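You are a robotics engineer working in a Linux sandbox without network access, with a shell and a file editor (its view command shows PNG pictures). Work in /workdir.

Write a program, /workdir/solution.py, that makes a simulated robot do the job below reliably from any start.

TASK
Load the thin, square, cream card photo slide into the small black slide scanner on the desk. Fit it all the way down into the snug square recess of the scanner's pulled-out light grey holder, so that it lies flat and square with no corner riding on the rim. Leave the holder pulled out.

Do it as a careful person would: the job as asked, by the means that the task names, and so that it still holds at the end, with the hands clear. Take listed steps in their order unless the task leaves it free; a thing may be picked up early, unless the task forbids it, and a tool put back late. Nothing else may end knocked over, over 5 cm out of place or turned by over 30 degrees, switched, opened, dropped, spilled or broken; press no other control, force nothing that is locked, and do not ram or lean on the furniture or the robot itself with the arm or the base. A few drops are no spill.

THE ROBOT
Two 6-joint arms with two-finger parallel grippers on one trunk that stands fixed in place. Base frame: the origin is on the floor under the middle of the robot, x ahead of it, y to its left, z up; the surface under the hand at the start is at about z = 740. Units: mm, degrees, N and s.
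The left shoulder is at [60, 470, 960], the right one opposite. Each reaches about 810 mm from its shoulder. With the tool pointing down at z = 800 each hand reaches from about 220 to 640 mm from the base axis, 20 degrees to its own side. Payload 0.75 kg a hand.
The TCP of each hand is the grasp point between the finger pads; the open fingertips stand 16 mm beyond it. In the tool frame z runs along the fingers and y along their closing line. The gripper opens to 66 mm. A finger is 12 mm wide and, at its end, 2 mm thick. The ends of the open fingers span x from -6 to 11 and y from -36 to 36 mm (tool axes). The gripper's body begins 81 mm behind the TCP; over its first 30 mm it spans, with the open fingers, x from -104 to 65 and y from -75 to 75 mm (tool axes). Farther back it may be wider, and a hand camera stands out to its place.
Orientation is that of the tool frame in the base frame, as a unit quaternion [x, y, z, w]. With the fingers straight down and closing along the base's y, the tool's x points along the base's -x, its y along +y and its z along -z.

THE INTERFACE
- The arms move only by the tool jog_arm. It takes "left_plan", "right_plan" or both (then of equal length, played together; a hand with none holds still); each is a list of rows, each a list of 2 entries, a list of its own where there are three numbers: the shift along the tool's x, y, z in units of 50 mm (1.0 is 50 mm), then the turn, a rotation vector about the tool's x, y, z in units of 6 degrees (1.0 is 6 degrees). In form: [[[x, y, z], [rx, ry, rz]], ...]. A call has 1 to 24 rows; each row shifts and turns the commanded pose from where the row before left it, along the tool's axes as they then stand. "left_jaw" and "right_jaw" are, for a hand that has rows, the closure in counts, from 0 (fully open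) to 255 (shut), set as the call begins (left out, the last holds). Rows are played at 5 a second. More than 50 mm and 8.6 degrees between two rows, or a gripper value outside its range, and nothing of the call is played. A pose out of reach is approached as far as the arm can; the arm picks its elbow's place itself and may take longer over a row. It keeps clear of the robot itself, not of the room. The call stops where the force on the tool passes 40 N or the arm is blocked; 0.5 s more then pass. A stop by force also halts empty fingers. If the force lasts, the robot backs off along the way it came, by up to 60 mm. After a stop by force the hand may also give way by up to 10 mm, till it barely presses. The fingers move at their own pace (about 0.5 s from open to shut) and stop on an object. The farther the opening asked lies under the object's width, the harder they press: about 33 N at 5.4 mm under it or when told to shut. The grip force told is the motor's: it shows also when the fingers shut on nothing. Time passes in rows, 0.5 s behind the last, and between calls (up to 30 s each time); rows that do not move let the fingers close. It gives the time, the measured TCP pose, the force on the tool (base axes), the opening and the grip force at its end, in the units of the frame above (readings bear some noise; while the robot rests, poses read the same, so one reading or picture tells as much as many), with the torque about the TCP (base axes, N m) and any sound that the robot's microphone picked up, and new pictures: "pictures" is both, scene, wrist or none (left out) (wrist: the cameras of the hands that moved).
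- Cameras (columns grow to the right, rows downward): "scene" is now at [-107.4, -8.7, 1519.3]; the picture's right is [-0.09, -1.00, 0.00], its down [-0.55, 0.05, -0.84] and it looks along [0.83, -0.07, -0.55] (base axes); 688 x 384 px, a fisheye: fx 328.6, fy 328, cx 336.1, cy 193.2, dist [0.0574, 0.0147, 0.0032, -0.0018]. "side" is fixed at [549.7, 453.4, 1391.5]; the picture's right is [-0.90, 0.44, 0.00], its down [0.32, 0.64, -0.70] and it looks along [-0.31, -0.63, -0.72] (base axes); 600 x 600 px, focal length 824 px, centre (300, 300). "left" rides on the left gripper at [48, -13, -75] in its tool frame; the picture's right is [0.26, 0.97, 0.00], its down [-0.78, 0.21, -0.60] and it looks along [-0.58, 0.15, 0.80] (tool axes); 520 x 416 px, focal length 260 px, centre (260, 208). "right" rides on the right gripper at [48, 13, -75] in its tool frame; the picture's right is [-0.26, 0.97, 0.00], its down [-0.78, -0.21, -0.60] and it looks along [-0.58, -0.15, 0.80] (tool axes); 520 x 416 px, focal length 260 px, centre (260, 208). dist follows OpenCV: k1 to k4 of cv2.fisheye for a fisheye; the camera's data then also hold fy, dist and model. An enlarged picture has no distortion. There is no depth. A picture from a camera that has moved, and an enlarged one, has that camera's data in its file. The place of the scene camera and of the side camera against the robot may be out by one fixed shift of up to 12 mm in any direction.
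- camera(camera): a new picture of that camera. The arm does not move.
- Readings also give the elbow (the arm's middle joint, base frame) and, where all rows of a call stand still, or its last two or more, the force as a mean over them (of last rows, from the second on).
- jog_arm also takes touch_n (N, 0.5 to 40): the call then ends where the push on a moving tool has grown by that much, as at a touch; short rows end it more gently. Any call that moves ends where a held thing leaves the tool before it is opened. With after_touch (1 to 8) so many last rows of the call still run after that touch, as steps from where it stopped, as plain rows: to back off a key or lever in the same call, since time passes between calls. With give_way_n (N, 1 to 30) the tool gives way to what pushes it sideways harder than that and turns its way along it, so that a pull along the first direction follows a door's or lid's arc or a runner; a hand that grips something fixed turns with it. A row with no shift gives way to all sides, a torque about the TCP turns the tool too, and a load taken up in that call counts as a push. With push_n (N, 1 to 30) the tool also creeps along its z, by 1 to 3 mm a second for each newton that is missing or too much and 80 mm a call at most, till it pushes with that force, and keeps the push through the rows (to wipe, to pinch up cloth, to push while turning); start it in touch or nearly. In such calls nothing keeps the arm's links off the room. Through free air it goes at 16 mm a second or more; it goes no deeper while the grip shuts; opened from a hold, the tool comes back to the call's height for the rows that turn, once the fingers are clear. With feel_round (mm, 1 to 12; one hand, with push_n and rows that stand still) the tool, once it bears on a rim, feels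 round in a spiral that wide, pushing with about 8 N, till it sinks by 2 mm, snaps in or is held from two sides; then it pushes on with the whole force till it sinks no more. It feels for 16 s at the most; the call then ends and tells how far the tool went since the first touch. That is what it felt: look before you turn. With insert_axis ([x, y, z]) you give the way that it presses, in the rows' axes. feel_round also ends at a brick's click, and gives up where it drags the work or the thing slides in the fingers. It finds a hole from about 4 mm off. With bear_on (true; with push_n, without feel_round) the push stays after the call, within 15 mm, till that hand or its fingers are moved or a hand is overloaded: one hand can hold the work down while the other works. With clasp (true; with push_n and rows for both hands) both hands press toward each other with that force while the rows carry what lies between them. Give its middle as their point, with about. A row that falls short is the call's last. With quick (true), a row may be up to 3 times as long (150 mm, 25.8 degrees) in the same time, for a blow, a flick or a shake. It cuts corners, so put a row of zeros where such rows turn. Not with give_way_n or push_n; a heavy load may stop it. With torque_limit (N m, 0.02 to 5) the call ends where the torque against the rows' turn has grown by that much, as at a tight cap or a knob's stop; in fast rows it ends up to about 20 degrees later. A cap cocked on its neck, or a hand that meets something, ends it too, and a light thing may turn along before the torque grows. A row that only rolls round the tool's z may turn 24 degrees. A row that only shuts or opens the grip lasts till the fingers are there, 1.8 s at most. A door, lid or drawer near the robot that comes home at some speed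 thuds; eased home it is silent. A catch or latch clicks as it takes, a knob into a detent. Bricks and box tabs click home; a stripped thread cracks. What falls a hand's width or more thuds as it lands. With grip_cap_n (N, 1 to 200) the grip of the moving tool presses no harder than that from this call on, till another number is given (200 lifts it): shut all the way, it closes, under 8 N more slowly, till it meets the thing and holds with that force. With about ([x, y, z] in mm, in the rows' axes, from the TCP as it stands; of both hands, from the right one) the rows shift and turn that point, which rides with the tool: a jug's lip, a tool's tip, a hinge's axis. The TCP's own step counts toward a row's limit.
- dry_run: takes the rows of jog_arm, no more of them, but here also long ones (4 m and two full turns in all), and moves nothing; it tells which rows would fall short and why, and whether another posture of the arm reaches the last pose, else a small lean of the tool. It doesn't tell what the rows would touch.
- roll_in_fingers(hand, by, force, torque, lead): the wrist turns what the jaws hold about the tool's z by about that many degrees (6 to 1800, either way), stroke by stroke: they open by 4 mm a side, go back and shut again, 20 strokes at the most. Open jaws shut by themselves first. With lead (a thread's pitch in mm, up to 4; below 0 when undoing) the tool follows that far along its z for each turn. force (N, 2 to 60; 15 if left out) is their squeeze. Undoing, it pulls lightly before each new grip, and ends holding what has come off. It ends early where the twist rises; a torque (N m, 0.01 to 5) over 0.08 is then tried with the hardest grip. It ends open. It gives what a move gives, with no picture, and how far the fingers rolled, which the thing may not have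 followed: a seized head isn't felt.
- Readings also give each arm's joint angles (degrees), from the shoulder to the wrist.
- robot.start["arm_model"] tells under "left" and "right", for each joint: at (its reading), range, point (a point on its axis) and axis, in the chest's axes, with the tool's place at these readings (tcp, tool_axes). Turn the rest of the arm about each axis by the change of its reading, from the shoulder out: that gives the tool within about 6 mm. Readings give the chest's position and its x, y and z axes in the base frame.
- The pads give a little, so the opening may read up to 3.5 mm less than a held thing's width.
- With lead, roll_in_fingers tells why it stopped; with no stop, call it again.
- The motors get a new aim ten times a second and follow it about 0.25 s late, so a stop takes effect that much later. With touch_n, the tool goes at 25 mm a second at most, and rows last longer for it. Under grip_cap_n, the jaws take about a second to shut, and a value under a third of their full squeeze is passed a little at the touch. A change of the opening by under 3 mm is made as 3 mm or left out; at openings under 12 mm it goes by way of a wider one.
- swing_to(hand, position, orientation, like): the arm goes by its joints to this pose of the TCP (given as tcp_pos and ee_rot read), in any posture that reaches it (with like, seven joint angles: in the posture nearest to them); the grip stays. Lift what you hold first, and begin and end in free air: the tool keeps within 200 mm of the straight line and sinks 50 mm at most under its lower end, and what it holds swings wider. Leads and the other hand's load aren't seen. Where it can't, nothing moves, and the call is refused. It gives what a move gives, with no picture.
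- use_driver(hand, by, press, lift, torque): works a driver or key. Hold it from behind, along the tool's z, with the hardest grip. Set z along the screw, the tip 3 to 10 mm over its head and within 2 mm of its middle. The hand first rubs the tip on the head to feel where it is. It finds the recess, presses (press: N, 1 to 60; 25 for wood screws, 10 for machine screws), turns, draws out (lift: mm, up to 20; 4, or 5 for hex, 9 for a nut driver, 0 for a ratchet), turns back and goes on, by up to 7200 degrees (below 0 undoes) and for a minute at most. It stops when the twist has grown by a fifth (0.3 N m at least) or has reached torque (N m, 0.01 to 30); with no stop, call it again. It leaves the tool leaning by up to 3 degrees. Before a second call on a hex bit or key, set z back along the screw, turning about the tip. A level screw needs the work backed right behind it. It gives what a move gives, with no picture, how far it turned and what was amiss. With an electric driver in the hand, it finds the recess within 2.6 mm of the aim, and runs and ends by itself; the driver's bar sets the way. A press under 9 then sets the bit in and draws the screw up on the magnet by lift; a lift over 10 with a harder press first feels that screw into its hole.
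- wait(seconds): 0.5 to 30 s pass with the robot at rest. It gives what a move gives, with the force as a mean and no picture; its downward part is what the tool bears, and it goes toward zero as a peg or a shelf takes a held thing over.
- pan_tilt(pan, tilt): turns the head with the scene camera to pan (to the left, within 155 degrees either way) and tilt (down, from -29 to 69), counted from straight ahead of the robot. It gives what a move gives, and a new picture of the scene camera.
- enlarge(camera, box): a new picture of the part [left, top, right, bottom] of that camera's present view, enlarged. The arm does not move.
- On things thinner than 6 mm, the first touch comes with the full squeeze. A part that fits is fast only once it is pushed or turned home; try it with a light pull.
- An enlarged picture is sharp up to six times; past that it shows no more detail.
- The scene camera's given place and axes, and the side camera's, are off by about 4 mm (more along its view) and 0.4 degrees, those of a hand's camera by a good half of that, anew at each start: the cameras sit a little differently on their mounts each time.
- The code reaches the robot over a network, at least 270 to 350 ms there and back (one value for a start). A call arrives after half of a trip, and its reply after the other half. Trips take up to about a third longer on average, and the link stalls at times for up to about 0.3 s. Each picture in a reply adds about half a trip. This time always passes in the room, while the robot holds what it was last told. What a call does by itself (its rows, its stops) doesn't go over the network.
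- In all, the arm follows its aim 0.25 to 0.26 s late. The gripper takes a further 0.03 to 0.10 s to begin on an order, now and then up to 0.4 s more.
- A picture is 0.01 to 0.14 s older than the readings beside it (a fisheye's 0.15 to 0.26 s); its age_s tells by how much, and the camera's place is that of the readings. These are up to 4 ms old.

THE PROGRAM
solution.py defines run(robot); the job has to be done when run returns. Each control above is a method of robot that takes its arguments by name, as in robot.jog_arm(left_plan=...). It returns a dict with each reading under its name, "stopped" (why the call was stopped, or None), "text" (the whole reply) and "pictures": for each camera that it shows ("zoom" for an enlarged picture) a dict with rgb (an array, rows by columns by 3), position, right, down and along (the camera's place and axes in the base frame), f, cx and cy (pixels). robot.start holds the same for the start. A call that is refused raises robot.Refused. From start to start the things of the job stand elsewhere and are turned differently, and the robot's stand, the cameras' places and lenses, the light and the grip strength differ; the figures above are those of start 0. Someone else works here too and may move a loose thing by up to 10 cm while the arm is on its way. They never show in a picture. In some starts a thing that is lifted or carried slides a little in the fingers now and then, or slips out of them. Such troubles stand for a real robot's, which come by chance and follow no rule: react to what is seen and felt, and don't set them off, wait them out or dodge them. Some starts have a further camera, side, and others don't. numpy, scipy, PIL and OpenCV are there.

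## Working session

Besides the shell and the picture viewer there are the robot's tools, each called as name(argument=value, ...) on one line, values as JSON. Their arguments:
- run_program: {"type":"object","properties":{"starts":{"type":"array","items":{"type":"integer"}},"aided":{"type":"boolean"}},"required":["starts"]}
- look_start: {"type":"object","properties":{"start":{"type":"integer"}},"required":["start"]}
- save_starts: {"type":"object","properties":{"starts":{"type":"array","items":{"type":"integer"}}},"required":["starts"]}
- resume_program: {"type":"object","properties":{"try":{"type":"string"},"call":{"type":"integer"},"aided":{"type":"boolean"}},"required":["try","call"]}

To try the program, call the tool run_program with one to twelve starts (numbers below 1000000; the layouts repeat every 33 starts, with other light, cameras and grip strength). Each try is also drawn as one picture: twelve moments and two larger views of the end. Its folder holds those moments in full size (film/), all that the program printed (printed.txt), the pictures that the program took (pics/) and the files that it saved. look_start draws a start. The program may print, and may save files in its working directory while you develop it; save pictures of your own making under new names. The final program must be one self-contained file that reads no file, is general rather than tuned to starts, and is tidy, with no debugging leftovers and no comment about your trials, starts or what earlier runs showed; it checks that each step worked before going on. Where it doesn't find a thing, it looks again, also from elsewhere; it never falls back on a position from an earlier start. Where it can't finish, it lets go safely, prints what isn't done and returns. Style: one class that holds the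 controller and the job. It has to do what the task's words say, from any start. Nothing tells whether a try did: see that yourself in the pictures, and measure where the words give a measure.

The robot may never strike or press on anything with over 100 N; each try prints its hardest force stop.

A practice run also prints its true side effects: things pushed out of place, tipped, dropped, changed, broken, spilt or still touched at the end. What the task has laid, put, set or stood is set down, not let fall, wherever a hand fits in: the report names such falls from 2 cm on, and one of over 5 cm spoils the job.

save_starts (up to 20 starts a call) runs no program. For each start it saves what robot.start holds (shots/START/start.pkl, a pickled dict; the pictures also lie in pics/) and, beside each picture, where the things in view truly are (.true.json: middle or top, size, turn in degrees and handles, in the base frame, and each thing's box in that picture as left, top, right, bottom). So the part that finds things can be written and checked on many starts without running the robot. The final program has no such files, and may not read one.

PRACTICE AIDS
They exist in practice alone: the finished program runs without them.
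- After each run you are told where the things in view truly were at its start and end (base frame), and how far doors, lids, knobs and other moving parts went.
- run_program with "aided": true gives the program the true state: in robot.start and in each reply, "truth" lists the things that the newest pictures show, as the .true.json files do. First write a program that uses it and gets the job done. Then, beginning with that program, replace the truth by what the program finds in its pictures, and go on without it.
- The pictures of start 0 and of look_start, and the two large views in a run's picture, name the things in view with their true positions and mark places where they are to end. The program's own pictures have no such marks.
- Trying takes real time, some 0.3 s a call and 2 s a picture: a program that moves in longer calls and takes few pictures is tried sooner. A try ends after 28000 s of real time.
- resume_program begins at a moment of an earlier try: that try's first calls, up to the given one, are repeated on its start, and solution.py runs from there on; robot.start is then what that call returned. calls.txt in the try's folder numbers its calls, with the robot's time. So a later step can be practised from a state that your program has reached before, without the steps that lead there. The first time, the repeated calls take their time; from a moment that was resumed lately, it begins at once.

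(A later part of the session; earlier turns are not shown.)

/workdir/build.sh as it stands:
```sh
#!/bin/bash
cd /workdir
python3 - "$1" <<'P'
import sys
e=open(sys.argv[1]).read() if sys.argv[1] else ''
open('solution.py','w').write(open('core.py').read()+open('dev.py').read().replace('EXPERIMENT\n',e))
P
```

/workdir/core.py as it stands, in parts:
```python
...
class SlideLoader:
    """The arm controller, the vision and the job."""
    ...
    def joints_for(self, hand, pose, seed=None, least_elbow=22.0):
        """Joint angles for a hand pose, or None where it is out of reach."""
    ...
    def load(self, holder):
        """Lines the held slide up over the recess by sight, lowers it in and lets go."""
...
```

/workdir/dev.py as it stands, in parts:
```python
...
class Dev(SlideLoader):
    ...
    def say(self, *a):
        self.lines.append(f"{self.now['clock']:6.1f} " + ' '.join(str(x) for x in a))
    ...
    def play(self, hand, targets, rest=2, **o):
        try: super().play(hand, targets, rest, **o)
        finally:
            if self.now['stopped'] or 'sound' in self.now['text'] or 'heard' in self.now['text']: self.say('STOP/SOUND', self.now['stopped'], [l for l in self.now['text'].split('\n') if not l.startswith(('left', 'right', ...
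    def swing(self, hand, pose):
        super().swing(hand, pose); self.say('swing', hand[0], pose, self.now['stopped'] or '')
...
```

run_program(starts=[5,9,14,17,25,27,29,31], aided=true)

```text
start 5: the program ran to its end; ended at 132 s after 75 calls; force stops 0; side effects: none; picture: runs/019_start5/film.png
truly, at the start (base frame, mm): beach slide middle [413.0, -6.0, 741.0], turned -97.0 degrees; slide scanner holder well top [480.0, 50.0, 762.0], turned -90.0 degrees; slide scanner scan button middle [570.0, 20.0, 851.0], slid to -0.0 (shut 0.0, open 3.0); slide scanner power button middle [570.0, 80.0, 851.0], slid to -0.0 (shut 0.0, open 3.0); slide scanner holder middle [462.0, 50.0, 764.0], slid to 85.0 (shut 0.0, open 85.0); slide scanner middle [575.0, 50.0, 795.0], turned -90.0 degrees; wireless memory key middle [500.0, 250.0, 747.0], turned -90.0 degrees
truly, at the end (base frame, mm): beach slide middle [422.0, 93.0, 741.0], turned -98.0 degrees; slide scanner holder well top [480.0, 50.0, 762.0], turned -90.0 degrees; wireless memory key middle [500.0, 250.0, 747.0], turned -90.0 degrees; slide scanner power button middle [570.0, 80.0, 851.0], slid to -0.0 (shut 0.0, open 3.0); slide scanner holder middle [462.0, 50.0, 764.0], slid to 85.0 (shut 0.0, open 85.0); slide scanner scan button middle [570.0, 20.0, 851.0], slid to -0.0 (shut 0.0, open 3.0); slide scanner middle [575.0, 50.0, 795.0], turned -90.0 degrees
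truly, parts that move: slide scanner scan button slides from 0 (shut) to 3 (open) mm: -0 at the start, -0 to -0 on the way, -0 at the end; slide scanner power button slides from 0 (shut) to 3 (open) mm: -0 at the start, -0 to -0 on the way, -0 at the end; slide scanner holder slides from 0 (shut) to 85 (open) mm: 85 at the start, 85 to 85 on the way, 85 at the end
Starting over: the slide is no longer where it was
Starting over: no grasp
Starting over: not seated [-10.5  -1.5  12.6  -2.6  -0.7  -1. ]
Starting over: no grasp
Starting over: no grasp
Starting over: no grasp
Starting over: no grasp
Starting over: no grasp

start 9: the program ran to its end; ended at 101 s after 61 calls; force stops 0; side effects: none; picture: runs/019_start9/film.png
truly, at the start (base frame, mm): beach slide middle [238.0, -220.0, 741.0], turned 105.0 degrees; slide scanner holder well top [430.0, 50.0, 762.0], turned -90.0 degrees; slide scanner scan button middle [520.0, 20.0, 851.0], slid to -0.0 (shut 0.0, open 3.0); slide scanner power button middle [520.0, 80.0, 851.0], slid to -0.0 (shut 0.0, open 3.0); slide scanner holder middle [412.0, 50.0, 764.0], slid to 85.0 (shut 0.0, open 85.0); slide scanner middle [525.0, 50.0, 795.0], turned -90.0 degrees; wireless memory key middle [310.0, 250.0, 747.0], turned -90.0 degrees; slide scanner cord middle [661.0, 141.0, 784.0]
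truly, at the end (base frame, mm): beach slide middle [428.0, 49.0, 765.0], turned 91.0 degrees; slide scanner holder well top [430.0, 49.0, 762.0], turned -90.0 degrees; wireless memory key middle [310.0, 250.0, 747.0], turned -90.0 degrees; slide scanner power button middle [520.0, 79.0, 851.0], slid to -0.0 (shut 0.0, open 3.0); slide scanner holder middle [412.0, 49.0, 764.0], slid to 85.0 (shut 0.0, open 85.0); slide scanner scan button middle [520.0, 19.0, 851.0], slid to -0.0 (shut 0.0, open 3.0); slide scanner middle [525.0, 49.0, 795.0], turned -90.0 degrees; slide scanner cord middle [661.0, 141.0, 784.0]
truly, parts that move: slide scanner scan button slides from 0 (shut) to 3 (open) mm: -0 at the start, -0 to -0 on the way, -0 at the end; slide scanner power button slides from 0 (shut) to 3 (open) mm: -0 at the start, -0 to -0 on the way, -0 at the end; slide scanner holder slides from 0 (shut) to 85 (open) mm: 85 at the start, 84.3 to 85 on the way, 85 at the end

start 14: the program ran to its end; ended at 98 s after 58 calls; force stops 0; side effects: none; picture: runs/019_start14/film.png
truly, at the start (base frame, mm): beach slide middle [402.0, -23.0, 741.0], turned 131.0 degrees; slide scanner holder well top [430.0, 50.0, 762.0], turned -90.0 degrees; slide scanner scan button middle [520.0, 20.0, 851.0], slid to -0.0 (shut 0.0, open 3.0); slide scanner power button middle [520.0, 80.0, 851.0], slid to -0.0 (shut 0.0, open 3.0); slide scanner holder middle [412.0, 50.0, 764.0], slid to 85.0 (shut 0.0, open 85.0); wireless memory key middle [446.0, 250.0, 747.0], turned -90.0 degrees; slide scanner middle [525.0, 50.0, 795.0], turned -90.0 degrees; slide scanner cord middle [661.0, 141.0, 784.0]
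truly, at the end (base frame, mm): beach slide middle [429.0, 51.0, 765.0], turned 89.0 degrees; slide scanner holder well top [430.0, 50.0, 762.0], turned -90.0 degrees; wireless memory key middle [446.0, 250.0, 747.0], turned -90.0 degrees; slide scanner power button middle [520.0, 80.0, 851.0], slid to -0.0 (shut 0.0, open 3.0); slide scanner holder middle [412.0, 50.0, 764.0], slid to 84.9 (shut 0.0, open 85.0); slide scanner middle [525.0, 50.0, 795.0], turned -90.0 degrees; slide scanner scan button middle [519.0, 20.0, 851.0], slid to -0.0 (shut 0.0, open 3.0); slide scanner cord middle [660.0, 141.0, 784.0]
truly, parts that move: slide scanner scan button slides from 0 (shut) to 3 (open) mm: -0 at the start, -0 to -0 on the way, -0 at the end; slide scanner power button slides from 0 (shut) to 3 (open) mm: -0 at the start, -0 to -0 on the way, -0 at the end; slide scanner holder slides from 0 (shut) to 85 (open) mm: 85 at the start, 84.4 to 85 on the way, 84.9 at the end

start 17: the program ran to its end; ended at 81 s after 45 calls; force stops 0; side effects: none; picture: runs/019_start17/film.png
truly, at the start (base frame, mm): beach slide middle [256.0, 57.0, 741.0], turned 118.0 degrees; slide scanner holder well top [269.0, 339.0, 762.0], turned -45.0 degrees; slide scanner power button middle [311.0, 424.0, 851.0], slid to -0.0 (shut 0.0, open 3.0); slide scanner scan button middle [354.0, 382.0, 851.0], slid to -0.0 (shut 0.0, open 3.0); slide scanner middle [336.0, 407.0, 795.0], turned -45.0 degrees; slide scanner holder middle [256.0, 327.0, 764.0], slid to 85.0 (shut 0.0, open 85.0); slide scanner cord middle [367.0, 567.0, 784.0]; slide scanner plug middle [368.0, 651.0, 753.0], turned -45.0 degrees
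truly, at the end (base frame, mm): beach slide middle [272.0, 331.0, 765.0], turned 137.0 degrees; slide scanner holder well top [271.0, 334.0, 762.0], turned -42.0 degrees; slide scanner scan button middle [353.0, 381.0, 851.0], slid to -0.0 (shut 0.0, open 3.0); slide scanner power button middle [308.0, 421.0, 851.0], slid to -0.0 (shut 0.0, open 3.0); slide scanner middle [334.0, 405.0, 795.0], turned -42.0 degrees; slide scanner holder middle [259.0, 320.0, 764.0], slid to 85.0 (shut 0.0, open 85.0); slide scanner cord middle [363.0, 569.0, 784.0]
truly, parts that move: slide scanner power button slides from 0 (shut) to 3 (open) mm: -0 at the start, -0 to -0 on the way, -0 at the end; slide scanner scan button slides from 0 (shut) to 3 (open) mm: -0 at the start, -0 to -0 on the way, -0 at the end; slide scanner holder slides from 0 (shut) to 85 (open) mm: 85 at the start, 83.1 to 85 on the way, 85 at the end
Starting over: the slide is no longer where it was

start 25: the program ran to its end; ended at 110 s after 58 calls; force stops 0; side effects: none; picture: runs/019_start25/film.png
truly, at the start (base frame, mm): beach slide middle [558.0, -131.0, 741.0], turned 44.0 degrees; slide scanner holder well top [480.0, 50.0, 762.0], turned -90.0 degrees; slide scanner power button middle [570.0, 80.0, 851.0], slid to -0.0 (shut 0.0, open 3.0); slide scanner holder middle [462.0, 50.0, 764.0], slid to 85.0 (shut 0.0, open 85.0); slide scanner scan button middle [570.0, 20.0, 851.0], slid to -0.0 (shut 0.0, open 3.0); wireless memory key middle [467.0, 250.0, 747.0], turned -90.0 degrees; slide scanner middle [575.0, 50.0, 795.0], turned -90.0 degrees
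truly, at the end (base frame, mm): beach slide middle [479.0, 50.0, 765.0], turned 0.0 degrees; slide scanner holder well top [480.0, 50.0, 762.0], turned -90.0 degrees; wireless memory key middle [467.0, 250.0, 747.0], turned -90.0 degrees; slide scanner power button middle [570.0, 80.0, 851.0], slid to -0.0 (shut 0.0, open 3.0); slide scanner holder middle [462.0, 50.0, 764.0], slid to 85.0 (shut 0.0, open 85.0); slide scanner scan button middle [570.0, 20.0, 851.0], slid to -0.0 (shut 0.0, open 3.0); slide scanner middle [575.0, 50.0, 795.0], turned -90.0 degrees
truly, parts that move: slide scanner power button slides from 0 (shut) to 3 (open) mm: -0 at the start, -0 to -0 on the way, -0 at the end; slide scanner holder slides from 0 (shut) to 85 (open) mm: 85 at the start, 84.1 to 85 on the way, 85 at the end; slide scanner scan button slides from 0 (shut) to 3 (open) mm: -0 at the start, -0 to -0 on the way, -0 at the end

start 27: the program ran to its end; ended at 98 s after 60 calls; force stops 0; side effects: slide is still touched; picture: runs/019_start27/film.png
truly, at the start (base frame, mm): beach slide middle [229.0, 51.0, 741.0], turned -91.0 degrees; slide scanner holder well top [269.0, 339.0, 762.0], turned -45.0 degrees; slide scanner power button middle [311.0, 424.0, 851.0], slid to -0.0 (shut 0.0, open 3.0); slide scanner scan button middle [354.0, 382.0, 851.0], slid to -0.0 (shut 0.0, open 3.0); slide scanner middle [336.0, 407.0, 795.0], turned -45.0 degrees; slide scanner cord middle [367.0, 567.0, 784.0]; slide scanner holder middle [256.0, 327.0, 764.0], slid to 85.0 (shut 0.0, open 85.0); slide scanner plug middle [368.0, 651.0, 753.0], turned -45.0 degrees
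truly, at the end (base frame, mm): beach slide middle [273.0, 331.0, 772.0], turned -47.0 degrees; slide scanner holder well top [269.0, 341.0, 762.0], turned -45.0 degrees; slide scanner holder middle [256.0, 329.0, 764.0], slid to 83.3 (shut 0.0, open 85.0); slide scanner middle [335.0, 407.0, 795.0], turned -45.0 degrees; slide scanner scan button middle [353.0, 382.0, 851.0], slid to -0.0 (shut 0.0, open 3.0); slide scanner power button middle [311.0, 425.0, 851.0], slid to -0.0 (shut 0.0, open 3.0); slide scanner cord middle [366.0, 567.0, 783.0]; slide scanner plug middle [368.0, 651.0, 753.0], turned -45.0 degrees
truly, parts that move: slide scanner power button slides from 0 (shut) to 3 (open) mm: -0 at the start, -0 to -0 on the way, -0 at the end; slide scanner scan button slides from 0 (shut) to 3 (open) mm: -0 at the start, -0 to -0 on the way, -0 at the end; slide scanner holder slides from 0 (shut) to 85 (open) mm: 85 at the start, 81.1 to 85 on the way, 83.3 at the end
Starting over: the slide is no longer where it was
Starting over: the slide could not be lined up with the recess

    if self.step():
       ~~~~~~~~~^^
  File "solution.py", line 948, in step
    self.load(holder)
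    ~~~~~~~~~^^^^^^^^
  File "solution.py", line 900, in load
    raise RuntimeError("the slide could not be lined up with the recess")
RuntimeError: the slide could not be lined up with the recess

start 29: the program ran to its end; ended at 77 s after 42 calls; force stops 0; side effects: slide is still touched; picture: runs/019_start29/film.png
truly, at the start (base frame, mm): beach slide middle [384.0, -10.0, 741.0], turned -34.0 degrees; slide scanner holder well top [530.0, 50.0, 762.0], turned -90.0 degrees; wireless memory key middle [414.0, 250.0, 747.0], turned -90.0 degrees; slide scanner holder middle [512.0, 50.0, 764.0], slid to 85.0 (shut 0.0, open 85.0); slide scanner scan button middle [620.0, 20.0, 851.0], slid to -0.0 (shut 0.0, open 3.0); slide scanner power button middle [620.0, 80.0, 851.0], slid to -0.0 (shut 0.0, open 3.0); slide scanner middle [625.0, 50.0, 795.0], turned -90.0 degrees
truly, at the end (base frame, mm): beach slide middle [436.0, 16.0, 742.0], turned 46.0 degrees; slide scanner holder well top [530.0, 50.0, 762.0], turned -90.0 degrees; slide scanner holder middle [512.0, 50.0, 764.0], slid to 85.0 (shut 0.0, open 85.0); slide scanner middle [625.0, 50.0, 795.0], turned -90.0 degrees; slide scanner scan button middle [620.0, 20.0, 851.0], slid to -0.0 (shut 0.0, open 3.0); slide scanner power button middle [620.0, 80.0, 851.0], slid to -0.0 (shut 0.0, open 3.0); wireless memory key middle [414.0, 250.0, 747.0], turned -90.0 degrees; slide scanner cord middle [761.0, 141.0, 784.0]; slide scanner plug middle [820.0, 200.0, 753.0], turned -90.0 degrees
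truly, parts that move: slide scanner holder slides from 0 (shut) to 85 (open) mm: 85 at the start, 85 to 85 on the way, 85 at the end; slide scanner scan button slides from 0 (shut) to 3 (open) mm: -0 at the start, -0 to -0 on the way, -0 at the end; slide scanner power button slides from 0 (shut) to 3 (open) mm: -0 at the start, -0 to -0 on the way, -0 at the end
Starting over: the left hand was stopped: stopped in row 10 (left hand): the held thing left the tool; the commanded pose is now the measured one
Starting over: the left hand cannot reach [ 426.   -7.  751. -133.   -9.    0.]
e "solution.py", line 1022, in move
    super().move(hand, *poses, **k)
    ~~~~~~~~~~~~^^^^^^^^^^^^^^^^^^^
  File "solution.py", line 228, in move
    raise RuntimeError(f"the {hand} hand cannot reach {np.round(pose)}")
RuntimeError: the left hand cannot reach [ 426.   -7.  751. -133.   -9.    0.]

start 31: the program ran to its end; ended at 107 s after 60 calls; force stops 0; side effects: none; picture: runs/019_start31/film.png
truly, at the start (base frame, mm): beach slide middle [583.0, -224.0, 741.0], turned 72.0 degrees; slide scanner holder well top [430.0, 50.0, 762.0], turned -90.0 degrees; slide scanner power button middle [520.0, 80.0, 851.0], slid to -0.0 (shut 0.0, open 3.0); slide scanner scan button middle [520.0, 20.0, 851.0], slid to -0.0 (shut 0.0, open 3.0); slide scanner holder middle [412.0, 50.0, 764.0], slid to 85.0 (shut 0.0, open 85.0); slide scanner middle [525.0, 50.0, 795.0], turned -90.0 degrees; wireless memory key middle [539.0, 250.0, 747.0], turned -90.0 degrees; slide scanner cord middle [661.0, 141.0, 784.0]
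truly, at the end (base frame, mm): beach slide middle [429.0, 52.0, 765.0], turned 89.0 degrees; slide scanner holder well top [429.0, 52.0, 762.0], turned -91.0 degrees; wireless memory key middle [539.0, 250.0, 747.0], turned -90.0 degrees; slide scanner power button middle [520.0, 81.0, 851.0], slid to -0.0 (shut 0.0, open 3.0); slide scanner holder middle [411.0, 52.0, 764.0], slid to 85.0 (shut 0.0, open 85.0); slide scanner scan button middle [519.0, 21.0, 851.0], slid to -0.0 (shut 0.0, open 3.0); slide scanner middle [524.0, 51.0, 795.0], turned -91.0 degrees; slide scanner cord middle [660.0, 141.0, 784.0]
truly, parts that move: slide scanner power button slides from 0 (shut) to 3 (open) mm: -0 at the start, -0 to -0 on the way, -0 at the end; slide scanner scan button slides from 0 (shut) to 3 (open) mm: -0 at the start, -0 to -0 on the way, -0 at the end; slide scanner holder slides from 0 (shut) to 85 (open) mm: 85 at the start, 84.7 to 85 on the way, 85 at the end
```

```bash
cd /workdir && cat > tr.sh <<'P'
#!/bin/bash
# tr.sh run pattern
grep -E "$2" runs/$1/trace.txt | sed -E 's/ +/ /g; s/\[ /[/g; s/\.0([],)])/\1/g; s/ d\[[^]]*\]//' | cut -c1-${3:-170}
P
chmod +x tr.sh; echo 17; ./tr.sh 019_start17 'OFF|SEAT|jaw' | tail -12; echo 27; ./tr.sh 019_start27 'OFF|SEAT|jaw|move' | tail -32 | head -22; echo 29; ./tr.sh 019_start29 'plan|TROUBLE|STOP|jaw|touch|move|locate' | tail -32
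```

```text
17
 35.6 jaw 66.0 66.0 0.0 ([325, 7, 741], 109, 0, [740, 743])
 51.6 jaw 0 49.3 12.3 ([325, 7, 742], 109, 0, [740, 743])
 59.2 OFF [-48. -6.3 16.2 -90.6 -0.1 0.3] F None ([241, 303, 777], 134, 1, [775, 779])
 62.4 OFF [-0.1 0.4 13.1 -91. -0.3 0.1] F [6.8, -7.7, -7.42] ([268, 340, 774], 135, 1, [772, 776])
 65.0 OFF [-1. -0.2 3.4 -91. -0.4 -0.1] F [-8.97, 8.53, 11.72] ([271, 335, 766], 135, 1, [764, 768])
 68.2 jaw 53.5 52.7 0.1 ([271, 333, 762], 136, 4, [759, 765])
 72.5 jaw 66.0 66.0 0.1 ([272, 331, 765], 137, 0, [763, 766])
 74.4 SEAT [-1.1 -2.9 3. -0.8 1.8 0.4] ([272, 331, 765], 137, 0, [763, 766])
27
 44.6 move l [285.6 113.3 755.8 0.7 -12. -0. ] err [-0.1 -0.1 -0.2 0. -0. 0. ] elbow 110
 47.4 move l [288.4 113.1 737.7 0.6 -12. 0. ] err [-1.5 -0.6 3.4 0.3 0. 0.2] elbow 109
 50.3 jaw 0 49.2 13.1 ([293, 121, 742], -91, 0, [740, 744])
 51.9 move l [287.2 112.2 749.7 1.1 -12.1 0.3] err [0.2 -0. -1. 0.1 -0.2 -0.1] elbow 109
 56.5 move l [234.3 298.4 776.2 47.2 -11.9 0.9] err [2.3 -8.6 -0.6 -1.8 0.2 0.1] elbow 142
 56.5 OFF [-50.8 -8.6 15.5 88.5 -0.2 0.1] F None ([240, 300, 776], -47, 1, [774, 778])
 59.7 move l [264.9 331.6 773.8 46.9 -12. 0.7] err [4.3 -7.5 0.7 -2.2 -0.1 -0.1] elbow 143
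 59.7 OFF [-2.6 -6.8 14. 87.3 -0.1 -0.5] F [7.87, -9.44, -7.44] ([272, 333, 775], -47, 0, [774, 777])
 62.6 move l [265.6 329.3 764.6 47.5 -11.7 0.5] err [3.8 -7. 0.7 -1.8 -0.2 0.1] elbow 143
 62.6 OFF [-2. -4.3 3.3 88.1 0.2 -4. ] F [-3.22, 2.2, 13.96] ([272, 332, 767], -46, 4, [763, 770])
 65.3 move l [267.4 325.2 772.1 47.5 -7.9 0.7] err [-0.3 -5.3 -1.8 -1.8 0. 0.2] elbow 142
 67.2 move l [267.4 325.2 766. 47.5 -7.9 0.7] err [2.6 -6.1 2. -1.6 -0.2 -0.3] elbow 142
 67.2 OFF [-7. -9.2 6. 88.7 0.2 -0.6] F [-3.24, 0.84, 13.47] ([272, 328, 769], -46, 1, [767, 771])
 70.0 move l [267.7 329. 771.9 47. -7.4 0.9] err [4. -7.9 0. -1.8 -0.1 -0.2] elbow 142
 72.0 move l [267.7 329. 765.8 47. -7.4 0.9] err [5.3 -7.4 1.4 -2.1 -0. -0.3] elbow 142
 72.0 OFF [-4.5 -10. 5.7 87.8 1. -0.7] F [-0.99, -1.32, 14.76] ([275, 330, 769], -47, 1, [767, 771])
 74.7 move l [268.2 330.7 771.7 46.9 -6.7 1.7] err [2.9 -7. -0.4 -2.2 0. -0.1] elbow 141
 76.7 move l [268.2 330.7 765.6 46.9 -6.7 1.7] err [4. -7.2 2. -2.1 -0. 0. ] elbow 141
 76.7 OFF [-3.9 -8.7 6.4 88. 0.2 0. ] F [-2.21, -0.26, 14.96] ([274, 332, 769], -47, 0, [768, 771])
 79.5 move l [268.3 330.9 771.4 46.7 -6.6 1.8] err [3.3 -7.1 -0.7 -1.8 0. 0.1] elbow 141
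 81.5 move l [268.3 330.9 765.3 46.7 -6.6 1.8] err [4.4 -8.8 1.3 -2. 0. -0.2] elbow 141
 81.5 OFF [-3.5 -10.2 6. 88. 0.7 -0.9] F [-1.64, -0.66, 14.55] ([275, 331, 769], -47, 1, [767, 771])
29
 32.9 move l [387. -5.7 737.5 -31.5 -18. 0. ] err [-0.4 -1.1 3.8 0. -0.1 -0.2] elbow 71
 32.9 touch [-0.4 -1.1 -0.2 0. -0.1 -0.2] [-13.8, 20.08, 10.46]
 35.4 jaw 0 49.2 12.3 ([383, -11, 742], -34, 0, [740, 743])
 37.1 move l [387.6 -6.9 749.6 -31.5 -18.2 -0.2] err [-0.6 -0.1 2. -0. -0.1 0.1] elbow 71
 37.1 [10] locate slide [385.2 -6.6 753.1 148.7 0.1 -0.2] seen 0.81 sup 0.88 0.85 hand [-1.9 0.3 -1. 179.9 -18.2 -0.3]
 41.6 STOP/SOUND stopped in row 10 (left hand): the held thing left the tool; the commanded pose is now the measured one ['stopped in row 10 (left hand): the held thing l
 41.6 TROUBLE the left hand was stopped: stopped in row 10 (left hand): the held thing left the tool; the commanded pose is now the measured one ([435, 15, 741], 46, 0, [
 47.0 jaw 66.0 66.0 0.1 ([435, 15, 741], 46, 0, [740, 743])
 51.0 move l [491.5 55.3 799.3 1.9 -18. 0. ] err [0.2 0. -0.5 0.1 -0.1 -0.1] elbow 55
 51.0 [11] locate slide None
 51.0 [11] locate slide None
 51.0 [11] locate slide None
 51.0 plan_grasp left 1 (46,) (180, 18)
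 57.1 [13] locate slide [435.5 18.3 741.2 -132.6 -1. -0. ] seen 0.55 sup 0.88 1.00 hand [-41. -5.8 151. 133.1 -8. 1.3] skew [1.3 -2.9]
 57.1 plan_grasp left 1 (38,) None
 57.1 plan_grasp left 8 (28,) (0, 10)
 66.4 move l [448.6 32.6 831.2 -132.6 -10. -0. ] err [0. 0.5 -2.2 0. 0.1 -0.2] elbow 35
 66.4 [14] locate slide [434.9 18.1 744.5 -132.8 1.2 -0. ] seen 1.00 sup 0.90 1.00 hand [-19.7 -0.7 84.4 0.3 -11. -0.2] skew [0.4 -2.1]
 68.7 move l [438.8 22.3 786.4 -132.8 -10. 0. ] err [0.7 -0.4 -1.7 0.1 0.3 0. ] elbow 39
 68.7 [15] locate slide [433.1 17. 744.8 -132.6 -0.1 -0.3] seen 1.00 sup 0.91 1.00 hand [-5.4 -0.2 40.1 -0.1 -9.6 0.4] skew [0.2 -2.3]
 71.4 move l [435.2 18.9 757.8 -132.6 -10. 0. ] err [0.2 0.2 -2.6 0. 0.4 -0. ] elbow 39
 71.4 [16] locate slide [433.4 16.7 744.9 -132.5 -0. -0. ] seen 1.00 sup 0.90 1.00 hand [-0.3 -1.1 10.4 -0.1 -9.6 0. ] skew [0.3 -2.4]
 74.1 move l [433.4 16.7 739.9 -132.5 -10. 0. ] err [1.4 0.8 3.2 0. 0.4 0.1] elbow 39
 74.1 touch [1.4 0.8 -0.8 0. 0.4 0.1] [-14.11, 17.08, 8.34]
 76.6 jaw 0 49.2 12.2 ([436, 15, 742], 46, 0, [740, 743])
 76.6 TROUBLE the left hand cannot reach [426. -7. 751. -133. -9. 0.] ([436, 15, 742], 46, 0, [740, 743])
 self.say('TROUBLE', trouble, self.truth()); super().recover(trouble)
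 self.pick(hand, slide, holder, plan[1])
 self.move(hand, *way, pace=5)
 File "solution.py", line 1022, in move
 super().move(hand, *poses, **k)
 File "solution.py", line 228, in move
```

```bash
cd /workdir && ./tr.sh 019_start17 'move|swing|locate holder' | sed 's/seen.*skew/skew/' | head -8;  ./tr.sh 019_start17 'move' | tail -7; cat > t_kin.py <<'P'
import pickle,numpy as np,sys
from core import *
np.set_printoptions(precision=1,suppress=True,linewidth=200)
class R: pass
def make(s):
    r=R(); r.start=pickle.load(open(f'shots/{s}/start.pkl','rb')); return SlideLoader(r)
if __name__=='__main__':
    L=make(27); print(L.arms['left'].limits.T)
    for p in ([287,112,749,1,-12,0],[260,205,776,24,-12,0],[234.3,298.4,776.2,47.2,-11.9,0.9],[265.6,329.3,764.6,47.5,-11.7,0.5],[265.6,329.3,764.6,47.5,-20,0.5],[265.6,329.3,764.6,47.5,-5,0.5]):
        print(p,L.joints_for('left',np.array(p,float)))
P
python3 t_kin.py; grep -n -B1 -A3 ' 5[0-9]\.[0-9] s' runs/019_start27/calls.txt | head -12
```

```text
 5.5 swing r [340. -376. 990. 0. 0. 0.] 
 7.8 swing l [243.3 297.1 907.9 45. -15. 0. ] 
 7.8 [2] locate holder [257.7 333.4 755.9 48.2 -0.4 -1.3] skew [0.6 1.2]
 12.5 move l [219.8 296.7 834.3 48.2 -12. 0. ] err [-0.1 -0.2 -0.5 -0.1 0. -0.1] elbow 142
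 12.5 [3] locate holder [259. 341.2 757.5 49. 2.2 0.3] skew [2. -0.5]
 15.0 move l [233.8 311.5 794.1 49. -12. -0. ] err [-0.8 -1. 0.8 -0.4 -0. -0.4] elbow 145
 15.0 [4] locate holder [263.9 342.5 761.4 49.3 -0.5 -0.2] skew [1.7 0. ]
 23.3 swing l [249.5 43.1 900. 27.9 -8. 0. ] 
 49.1 move l [322.8 7.6 738.1 22.4 -12. 0. ] err [-0.8 -0.8 3.5 -0.1 -0.1 0.4] elbow 72
 53.2 move l [322. 6.6 749.9 22.3 -12.1 0.4] err [-0.1 0.2 -0.1 0.1 0.1 0. ] elbow 71
 59.2 move l [233.8 306.8 776.3 49.4 -12. 0.2] err [2.2 -4.5 -0.2 -0.5 -0.2 0. ] elbow 143
 62.4 move l [263. 341.9 774. 49.5 -12.1 0.4] err [1.5 -2.8 -1. -0.3 -0.1 -0.2] elbow 145
 65.0 move l [265.1 337.8 764.1 50.1 -12. 0.4] err [1.7 -3.7 1. -0. -0.1 -0.2] elbow 144
 70.5 move l [268.3 331.8 787.7 50.1 -11.8 -0.2] err [2.4 -3.2 -0.1 0.2 0.1 -0.3] elbow 142
 74.4 move l [243.9 305. 802.5 50.6 -12. 0. ] err [2.1 -4.2 0.1 -0. 0.3 -0.2] elbow 141
[[-175. -104.    2. -175. -105. -175.]
 [ 175.   70.  178.  175.  126.  175.]]
[287, 112, 749, 1, -12, 0] [ 62.6  31.1 107.6 -17.8  37.3  77.4]
[260, 205, 776, 24, -12, 0] [ 60.1  17.3 126.  -20.   37.1 100.1]
[234.3, 298.4, 776.2, 47.2, -11.9, 0.9] [ 53.9   8.4 141.6 -20.3  34.9 118.3]
[265.6, 329.3, 764.6, 47.5, -11.7, 0.5] [ 43.7  10.4 142.7 -23.9  29.8 112.3]
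[265.6, 329.3, 764.6, 47.5, -20, 0.5] [ 50.6  12.5 142.3 -36.7  34.3 130.3]
[265.6, 329.3, 764.6, 47.5, -5, 0.5] [ 37.9   9.8 142.5 -10.6  28.2  94.7]
29-29 47.4 s jog_arm
30:30 50.3 s jog_arm
31:31 51.9 s jog_arm
32:32 52.2 s enlarge
33:33 56.5 s jog_arm
34:34 56.8 s enlarge
35:35 59.7 s jog_arm
36-36 60.0 s enlarge
37-37 62.6 s jog_arm
38-38 62.9 s enlarge
```

```bash
cd /workdir && python3 - <<'P'
d=open('dev.py').read()
d=d.replace("if self.now['stopped'] or 'sound' in self.now['text'] or 'heard' in self.now['text']: self.say('STOP/SOUND', self.now['stopped'], [l for l in self.now['text'].split('\\n') if not l.startswith(('left', 'right', 'chest', 'head', 'clock'))])",
"extra = [l for l in self.now['text'].split('\\n') if not l.startswith(('left_', 'right_', 'chest', 'head', 'clock'))]\n            if extra: self.say('TEXT', len(targets), extra, [k for k in self.now if not k.startswith(('left_', 'right_', 'chest', 'head', 'clock'))])")
open('dev.py','w').write(d)
P
./build.sh; ./tr.sh 019_start5 'plan|TROUBLE|STOP|jaw|touch|locate|spot|SEAT' 200 | sed -n 12,48p
```

```text
 13.0 [] spot slide None ['0.49 [401.8 -6.3 742.4 83. ]']
 13.0 plan_grasp left 1 (46,) (180, 12)
 21.8 [5] spot slide left ['0.89 [409.6 -4. 746.2 87. ]']
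 21.8 [5] spot holder left ['0.50 [473. 56.7 764.8 4.3]']
 21.8 [6] locate slide [409.5 -4.2 745.7 87. -1.3 0.5] seen 1.00 sup 1.00 1.00 hand [34.4 -4.2 145.3 173. -8.4 -0.3] skew [1.2 -1.9]
 21.8 plan_grasp left 1 (38,) (180, 12)
 25.7 [7] locate slide [411.6 -5.8 746.1 87.6 0.2 0.2] seen 1.00 sup 1.00 1.00 hand [18.1 2.5 87.8 179.3 -11.6 0.1] skew [1.4 -2.1]
 28.2 [8] locate slide None
 28.2 TROUBLE the slide is no longer where it was ([422, 93, 741], -98, 0, [740, 743])
 34.5 jaw 66.0 66.1 0.0 ([422, 93, 741], -98, 0, [740, 743])
 34.5 plan_grasp left 1 (46,) (0, 12)
 35.8 [9] spot slide left []
 40.6 [] spot slide None ['0.77 [433.5 95.5 743.5 -97.8]']
 40.6 [] spot slide None ['0.48 [431. 94.9 744. 81.7]']
 40.6 [] spot slide None ['0.76 [429. 94.9 746.7 82.2]']
 40.6 plan_grasp left 1 (46,) None
 40.6 plan_grasp left 8 (33,) None
 40.6 plan_grasp right 8 (33,) None
 45.6 [10] spot slide left ['0.81 [420.5 92.4 744.4 86.8]', '0.29 [444.5 37.4 727.9 94.7]']
 45.6 [10] spot holder left ['0.60 [483.1 53.5 764.7 6.3]']
 45.6 [11] locate slide [420.5 92.1 743.7 86.6 1.1 -0.2] seen 1.00 sup 0.98 1.00 hand [12.5 10.6 150. -109.1 -6.2 1.2] skew [2.5 -1.9]
 45.6 plan_grasp left 1 (38,) None
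 45.6 plan_grasp left 8 (28,) None
 45.6 TROUBLE no grasp ([422, 93, 741], -98, 0, [740, 743])
 49.3 jaw 66.0 66.1 0.1 ([422, 93, 741], -98, 0, [740, 743])
 53.5 [12] locate slide [468.3 54.8 774.8 2.2 -1.7 -1.2] seen 1.00 sup 0.94 0.00 hand [-25.5 2.4 25.9 2.8 -10. 1.3]
 53.5 [12] locate holder [478.9 57.1 762.3 4.7 -1. -0.2] seen 0.92 sup 0.91 0.00 hand [-36.2 2.6 38.2 0.4 -10.7 0.2] skew [2.7 -0.4]
 53.5 SEAT [-10.5 -1.5 12.6 -2.6 -0.7 -1. ] ([422, 93, 741], -98, 0, [740, 743])
 53.5 TROUBLE not seated [-10.5 -1.5 12.6 -2.6 -0.7 -1. ] ([422, 93, 741], -98, 0, [740, 743])
 59.8 jaw 66.0 66.1 0.1 ([422, 93, 741], -98, 0, [740, 743])
 63.4 [13] locate slide None
 63.4 [13] locate slide None
 63.4 [13] locate slide None
 63.4 SEAT None ([422, 93, 741], -98, 0, [740, 743])
 63.4 plan_grasp left 1 (46,) None
 63.4 plan_grasp left 8 (33,) None
 63.4 plan_grasp right 8 (33,) None
```

run_program(starts=[27], aided=true)

```text
start 27: the program ran to its end; ended at 115 s after 75 calls; force stops 0; side effects: none; picture: runs/020_start27/film.png
truly, at the start (base frame, mm): beach slide middle [229.0, 51.0, 741.0], turned -91.0 degrees; slide scanner holder well top [269.0, 339.0, 762.0], turned -45.0 degrees; slide scanner power button middle [311.0, 424.0, 851.0], slid to -0.0 (shut 0.0, open 3.0); slide scanner scan button middle [354.0, 382.0, 851.0], slid to -0.0 (shut 0.0, open 3.0); slide scanner middle [336.0, 407.0, 795.0], turned -45.0 degrees; slide scanner cord middle [367.0, 567.0, 784.0]; slide scanner holder middle [256.0, 327.0, 764.0], slid to 85.0 (shut 0.0, open 85.0); slide scanner plug middle [368.0, 651.0, 753.0], turned -45.0 degrees
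truly, at the end (base frame, mm): beach slide middle [187.0, 89.0, 741.0], turned -91.0 degrees; slide scanner holder well top [269.0, 339.0, 762.0], turned -45.0 degrees; slide scanner scan button middle [354.0, 382.0, 851.0], slid to -0.0 (shut 0.0, open 3.0); slide scanner power button middle [311.0, 424.0, 851.0], slid to -0.0 (shut 0.0, open 3.0); slide scanner middle [336.0, 407.0, 795.0], turned -45.0 degrees; slide scanner holder middle [256.0, 327.0, 764.0], slid to 85.0 (shut 0.0, open 85.0); slide scanner cord middle [367.0, 567.0, 784.0]; slide scanner plug middle [368.0, 651.0, 753.0], turned -45.0 degrees
truly, parts that move: slide scanner power button slides from 0 (shut) to 3 (open) mm: -0 at the start, -0 to -0 on the way, -0 at the end; slide scanner scan button slides from 0 (shut) to 3 (open) mm: -0 at the start, -0 to -0 on the way, -0 at the end; slide scanner holder slides from 0 (shut) to 85 (open) mm: 85 at the start, 85 to 85 on the way, 85 at the end
Starting over: the slide is no longer where it was
Starting over: no grasp
Starting over: no grasp
Starting over: no grasp
Starting over: no grasp
Starting over: no grasp
Starting over: no grasp
Starting over: no grasp
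```

```bash
cd /workdir && ./tr.sh 020_start27 'TEXT|OFF' 500 | head
```

```text
 11.3 TEXT 5 ["left joints allow a turn about the tool's z of: [290, -50]"] ['stopped', 'text', "left joints allow a turn about the tool's z of", 'truth', 'pictures']
 13.6 TEXT 3 ["left joints allow a turn about the tool's z of: [80, 0]"] ['stopped', 'text', "left joints allow a turn about the tool's z of", 'truth', 'pictures']
 19.1 TEXT 10 ["left joints allow a turn about the tool's z of: [280, -60]"] ['stopped', 'text', "left joints allow a turn about the tool's z of", 'truth', 'pictures']
 24.9 TEXT 6 ["left joints allow a turn about the tool's z of: [230, -110]"] ['stopped', 'text', "left joints allow a turn about the tool's z of", 'truth', 'pictures']
 27.2 TEXT 3 ["left joints allow a turn about the tool's z of: [230, -110]"] ['stopped', 'text', "left joints allow a turn about the tool's z of", 'truth', 'pictures']
 31.2 TEXT 10 ["left joints allow a turn about the tool's z of: [240, -110]"] ['stopped', 'text', "left joints allow a turn about the tool's z of", 'truth', 'pictures']
 33.2 TEXT 1 ["left joints allow a turn about the tool's z of: [240, -110]"] ['stopped', 'text', "left joints allow a turn about the tool's z of", 'truth', 'pictures']
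 81.8 TEXT 1 ["left joints allow a turn about the tool's z of: [200, -140]"] ['stopped', 'text', "left joints allow a turn about the tool's z of", 'truth', 'pictures']
 86.9 TEXT 1 ["left joints allow a turn about the tool's z of: [200, -140]"] ['stopped', 'text', "left joints allow a turn about the tool's z of", 'truth', 'pictures']
 92.2 TEXT 1 ["left joints allow a turn about the tool's z of: [200, -140]"] ['stopped', 'text', "left joints allow a turn about the tool's z of", 'truth', 'pictures']
```

```bash
cd /workdir && sed -i "s/'chest', 'head', 'clock'))\]\$/'chest', 'head', 'clock')) and 'allow a turn' not in l]/" dev.py && grep -n "allow a turn" dev.py | cut -c1-60; ./build.sh; cat runs/01[5-9]*/trace.txt | grep -o 'locate slide .*sup [0-9.]* [0-9.]*' | awk '{print $(NF-1), $NF}' | sort -k2 -n | awk '{printf "%s/%s ", $1,$2} NR==22{exit}'; echo; ls runs/019_start29/film | tr '\n' ' '; ./tr.sh 019_start29 'STOP' 400
```

```text
42:            extra = [l for l in self.now['text'].split('\
0.94/0.00 0.99/0.67 0.98/0.71 0.99/0.71 0.99/0.79 0.88/0.81 1.00/0.83 0.88/0.85 0.95/0.88 0.97/0.94 0.95/0.96 0.99/0.96 1.00/0.96 0.97/0.98 0.99/0.98 1.00/0.98 1.00/0.98 1.00/0.98 0.85/1.00 0.87/1.00 0.88/1.00 0.90/1.00 
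00_0s.png 01_6s.png 02_13s.png 03_25s.png 04_30s.png 05_35s.png 06_42s.png 07_47s.png 08_56s.png 09_71s.png 10_77s.png 11_77s.png  41.6 STOP/SOUND stopped in row 10 (left hand): the held thing left the tool; the commanded pose is now the measured one ['stopped in row 10 (left hand): the held thing left the tool; the commanded pose is now the measured one']
```

run_program(starts=[17], aided=true)

```text
start 17: the program ran to its end; ended at 42 s after 24 calls; force stops 0; side effects: slide is still touched; picture: runs/021_start17/film.png
truly, at the start (base frame, mm): beach slide middle [256.0, 57.0, 741.0], turned 118.0 degrees; slide scanner holder well top [269.0, 339.0, 762.0], turned -45.0 degrees; slide scanner power button middle [311.0, 424.0, 851.0], slid to -0.0 (shut 0.0, open 3.0); slide scanner scan button middle [354.0, 382.0, 851.0], slid to -0.0 (shut 0.0, open 3.0); slide scanner middle [336.0, 407.0, 795.0], turned -45.0 degrees; slide scanner holder middle [256.0, 327.0, 764.0], slid to 85.0 (shut 0.0, open 85.0); slide scanner cord middle [367.0, 567.0, 784.0]; slide scanner plug middle [368.0, 651.0, 753.0], turned -45.0 degrees
truly, at the end (base frame, mm): beach slide middle [240.0, 278.0, 775.0], turned 133.0 degrees; slide scanner holder well top [269.0, 339.0, 762.0], turned -45.0 degrees; slide scanner holder middle [256.0, 327.0, 764.0], slid to 85.0 (shut 0.0, open 85.0); slide scanner middle [336.0, 407.0, 795.0], turned -45.0 degrees; slide scanner scan button middle [354.0, 382.0, 851.0], slid to -0.0 (shut 0.0, open 3.0); slide scanner power button middle [311.0, 424.0, 851.0], slid to -0.0 (shut 0.0, open 3.0); slide scanner cord middle [367.0, 567.0, 784.0]
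truly, parts that move: slide scanner power button slides from 0 (shut) to 3 (open) mm: -0 at the start, -0 to -0 on the way, -0 at the end; slide scanner scan button slides from 0 (shut) to 3 (open) mm: -0 at the start, -0 to -0 on the way, -0 at the end; slide scanner holder slides from 0 (shut) to 85 (open) mm: 85 at the start, 85 to 85 on the way, 85 at the end
Starting over: the left hand did not get to [232. 305. 776.  49. -12.   1.]
 File "solution.py", line 1022, in move
    super().move(hand, *poses, **k)
    ~~~~~~~~~~~~^^^^^^^^^^^^^^^^^^^
  File "solution.py", line 235, in move
    raise RuntimeError(f"the {hand} hand did not get to {np.round(at)}")
RuntimeError: the left hand did not get to [232. 305. 776.  49. -12.   1.]
```

```bash
cd /workdir && ./tr.sh 021_start17 'TEXT|OFF' 500 | head; ./tr.sh 021_start17 'move' | tail -7
```

```text
 41.8 TEXT 18 ["left hand out of reach, approached as far as the arm can: row 17 (row 17: the arm would meet the robot's body; short by 13.0 mm and 1.0 degrees)"] ['stopped', 'text', 'left hand out of reach, approached as far as the arm can', "left joints allow a turn about the tool's z of", 'truth', 'pictures']
 29.8 move l [250. 55.7 756. 31.3 -12. -0. ] err [0.4 0.4 -2.2 -0. -0. 0.2] elbow 93
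 32.7 move l [253.2 56.9 737.7 31.5 -12. 0. ] err [-0.9 -0.5 4.2 -0. 0.2 -0.2] elbow 94
 36.8 move l [252.3 57.2 749.9 31.6 -11.9 0.2] err [-0.9 1.3 -2.4 0.1 -0. 0.5] elbow 94
 return self.move(hand, start, middle, end, pace=16)
 File "solution.py", line 1022, in move
 super().move(hand, *poses, **k)
 File "solution.py", line 235, in move
```

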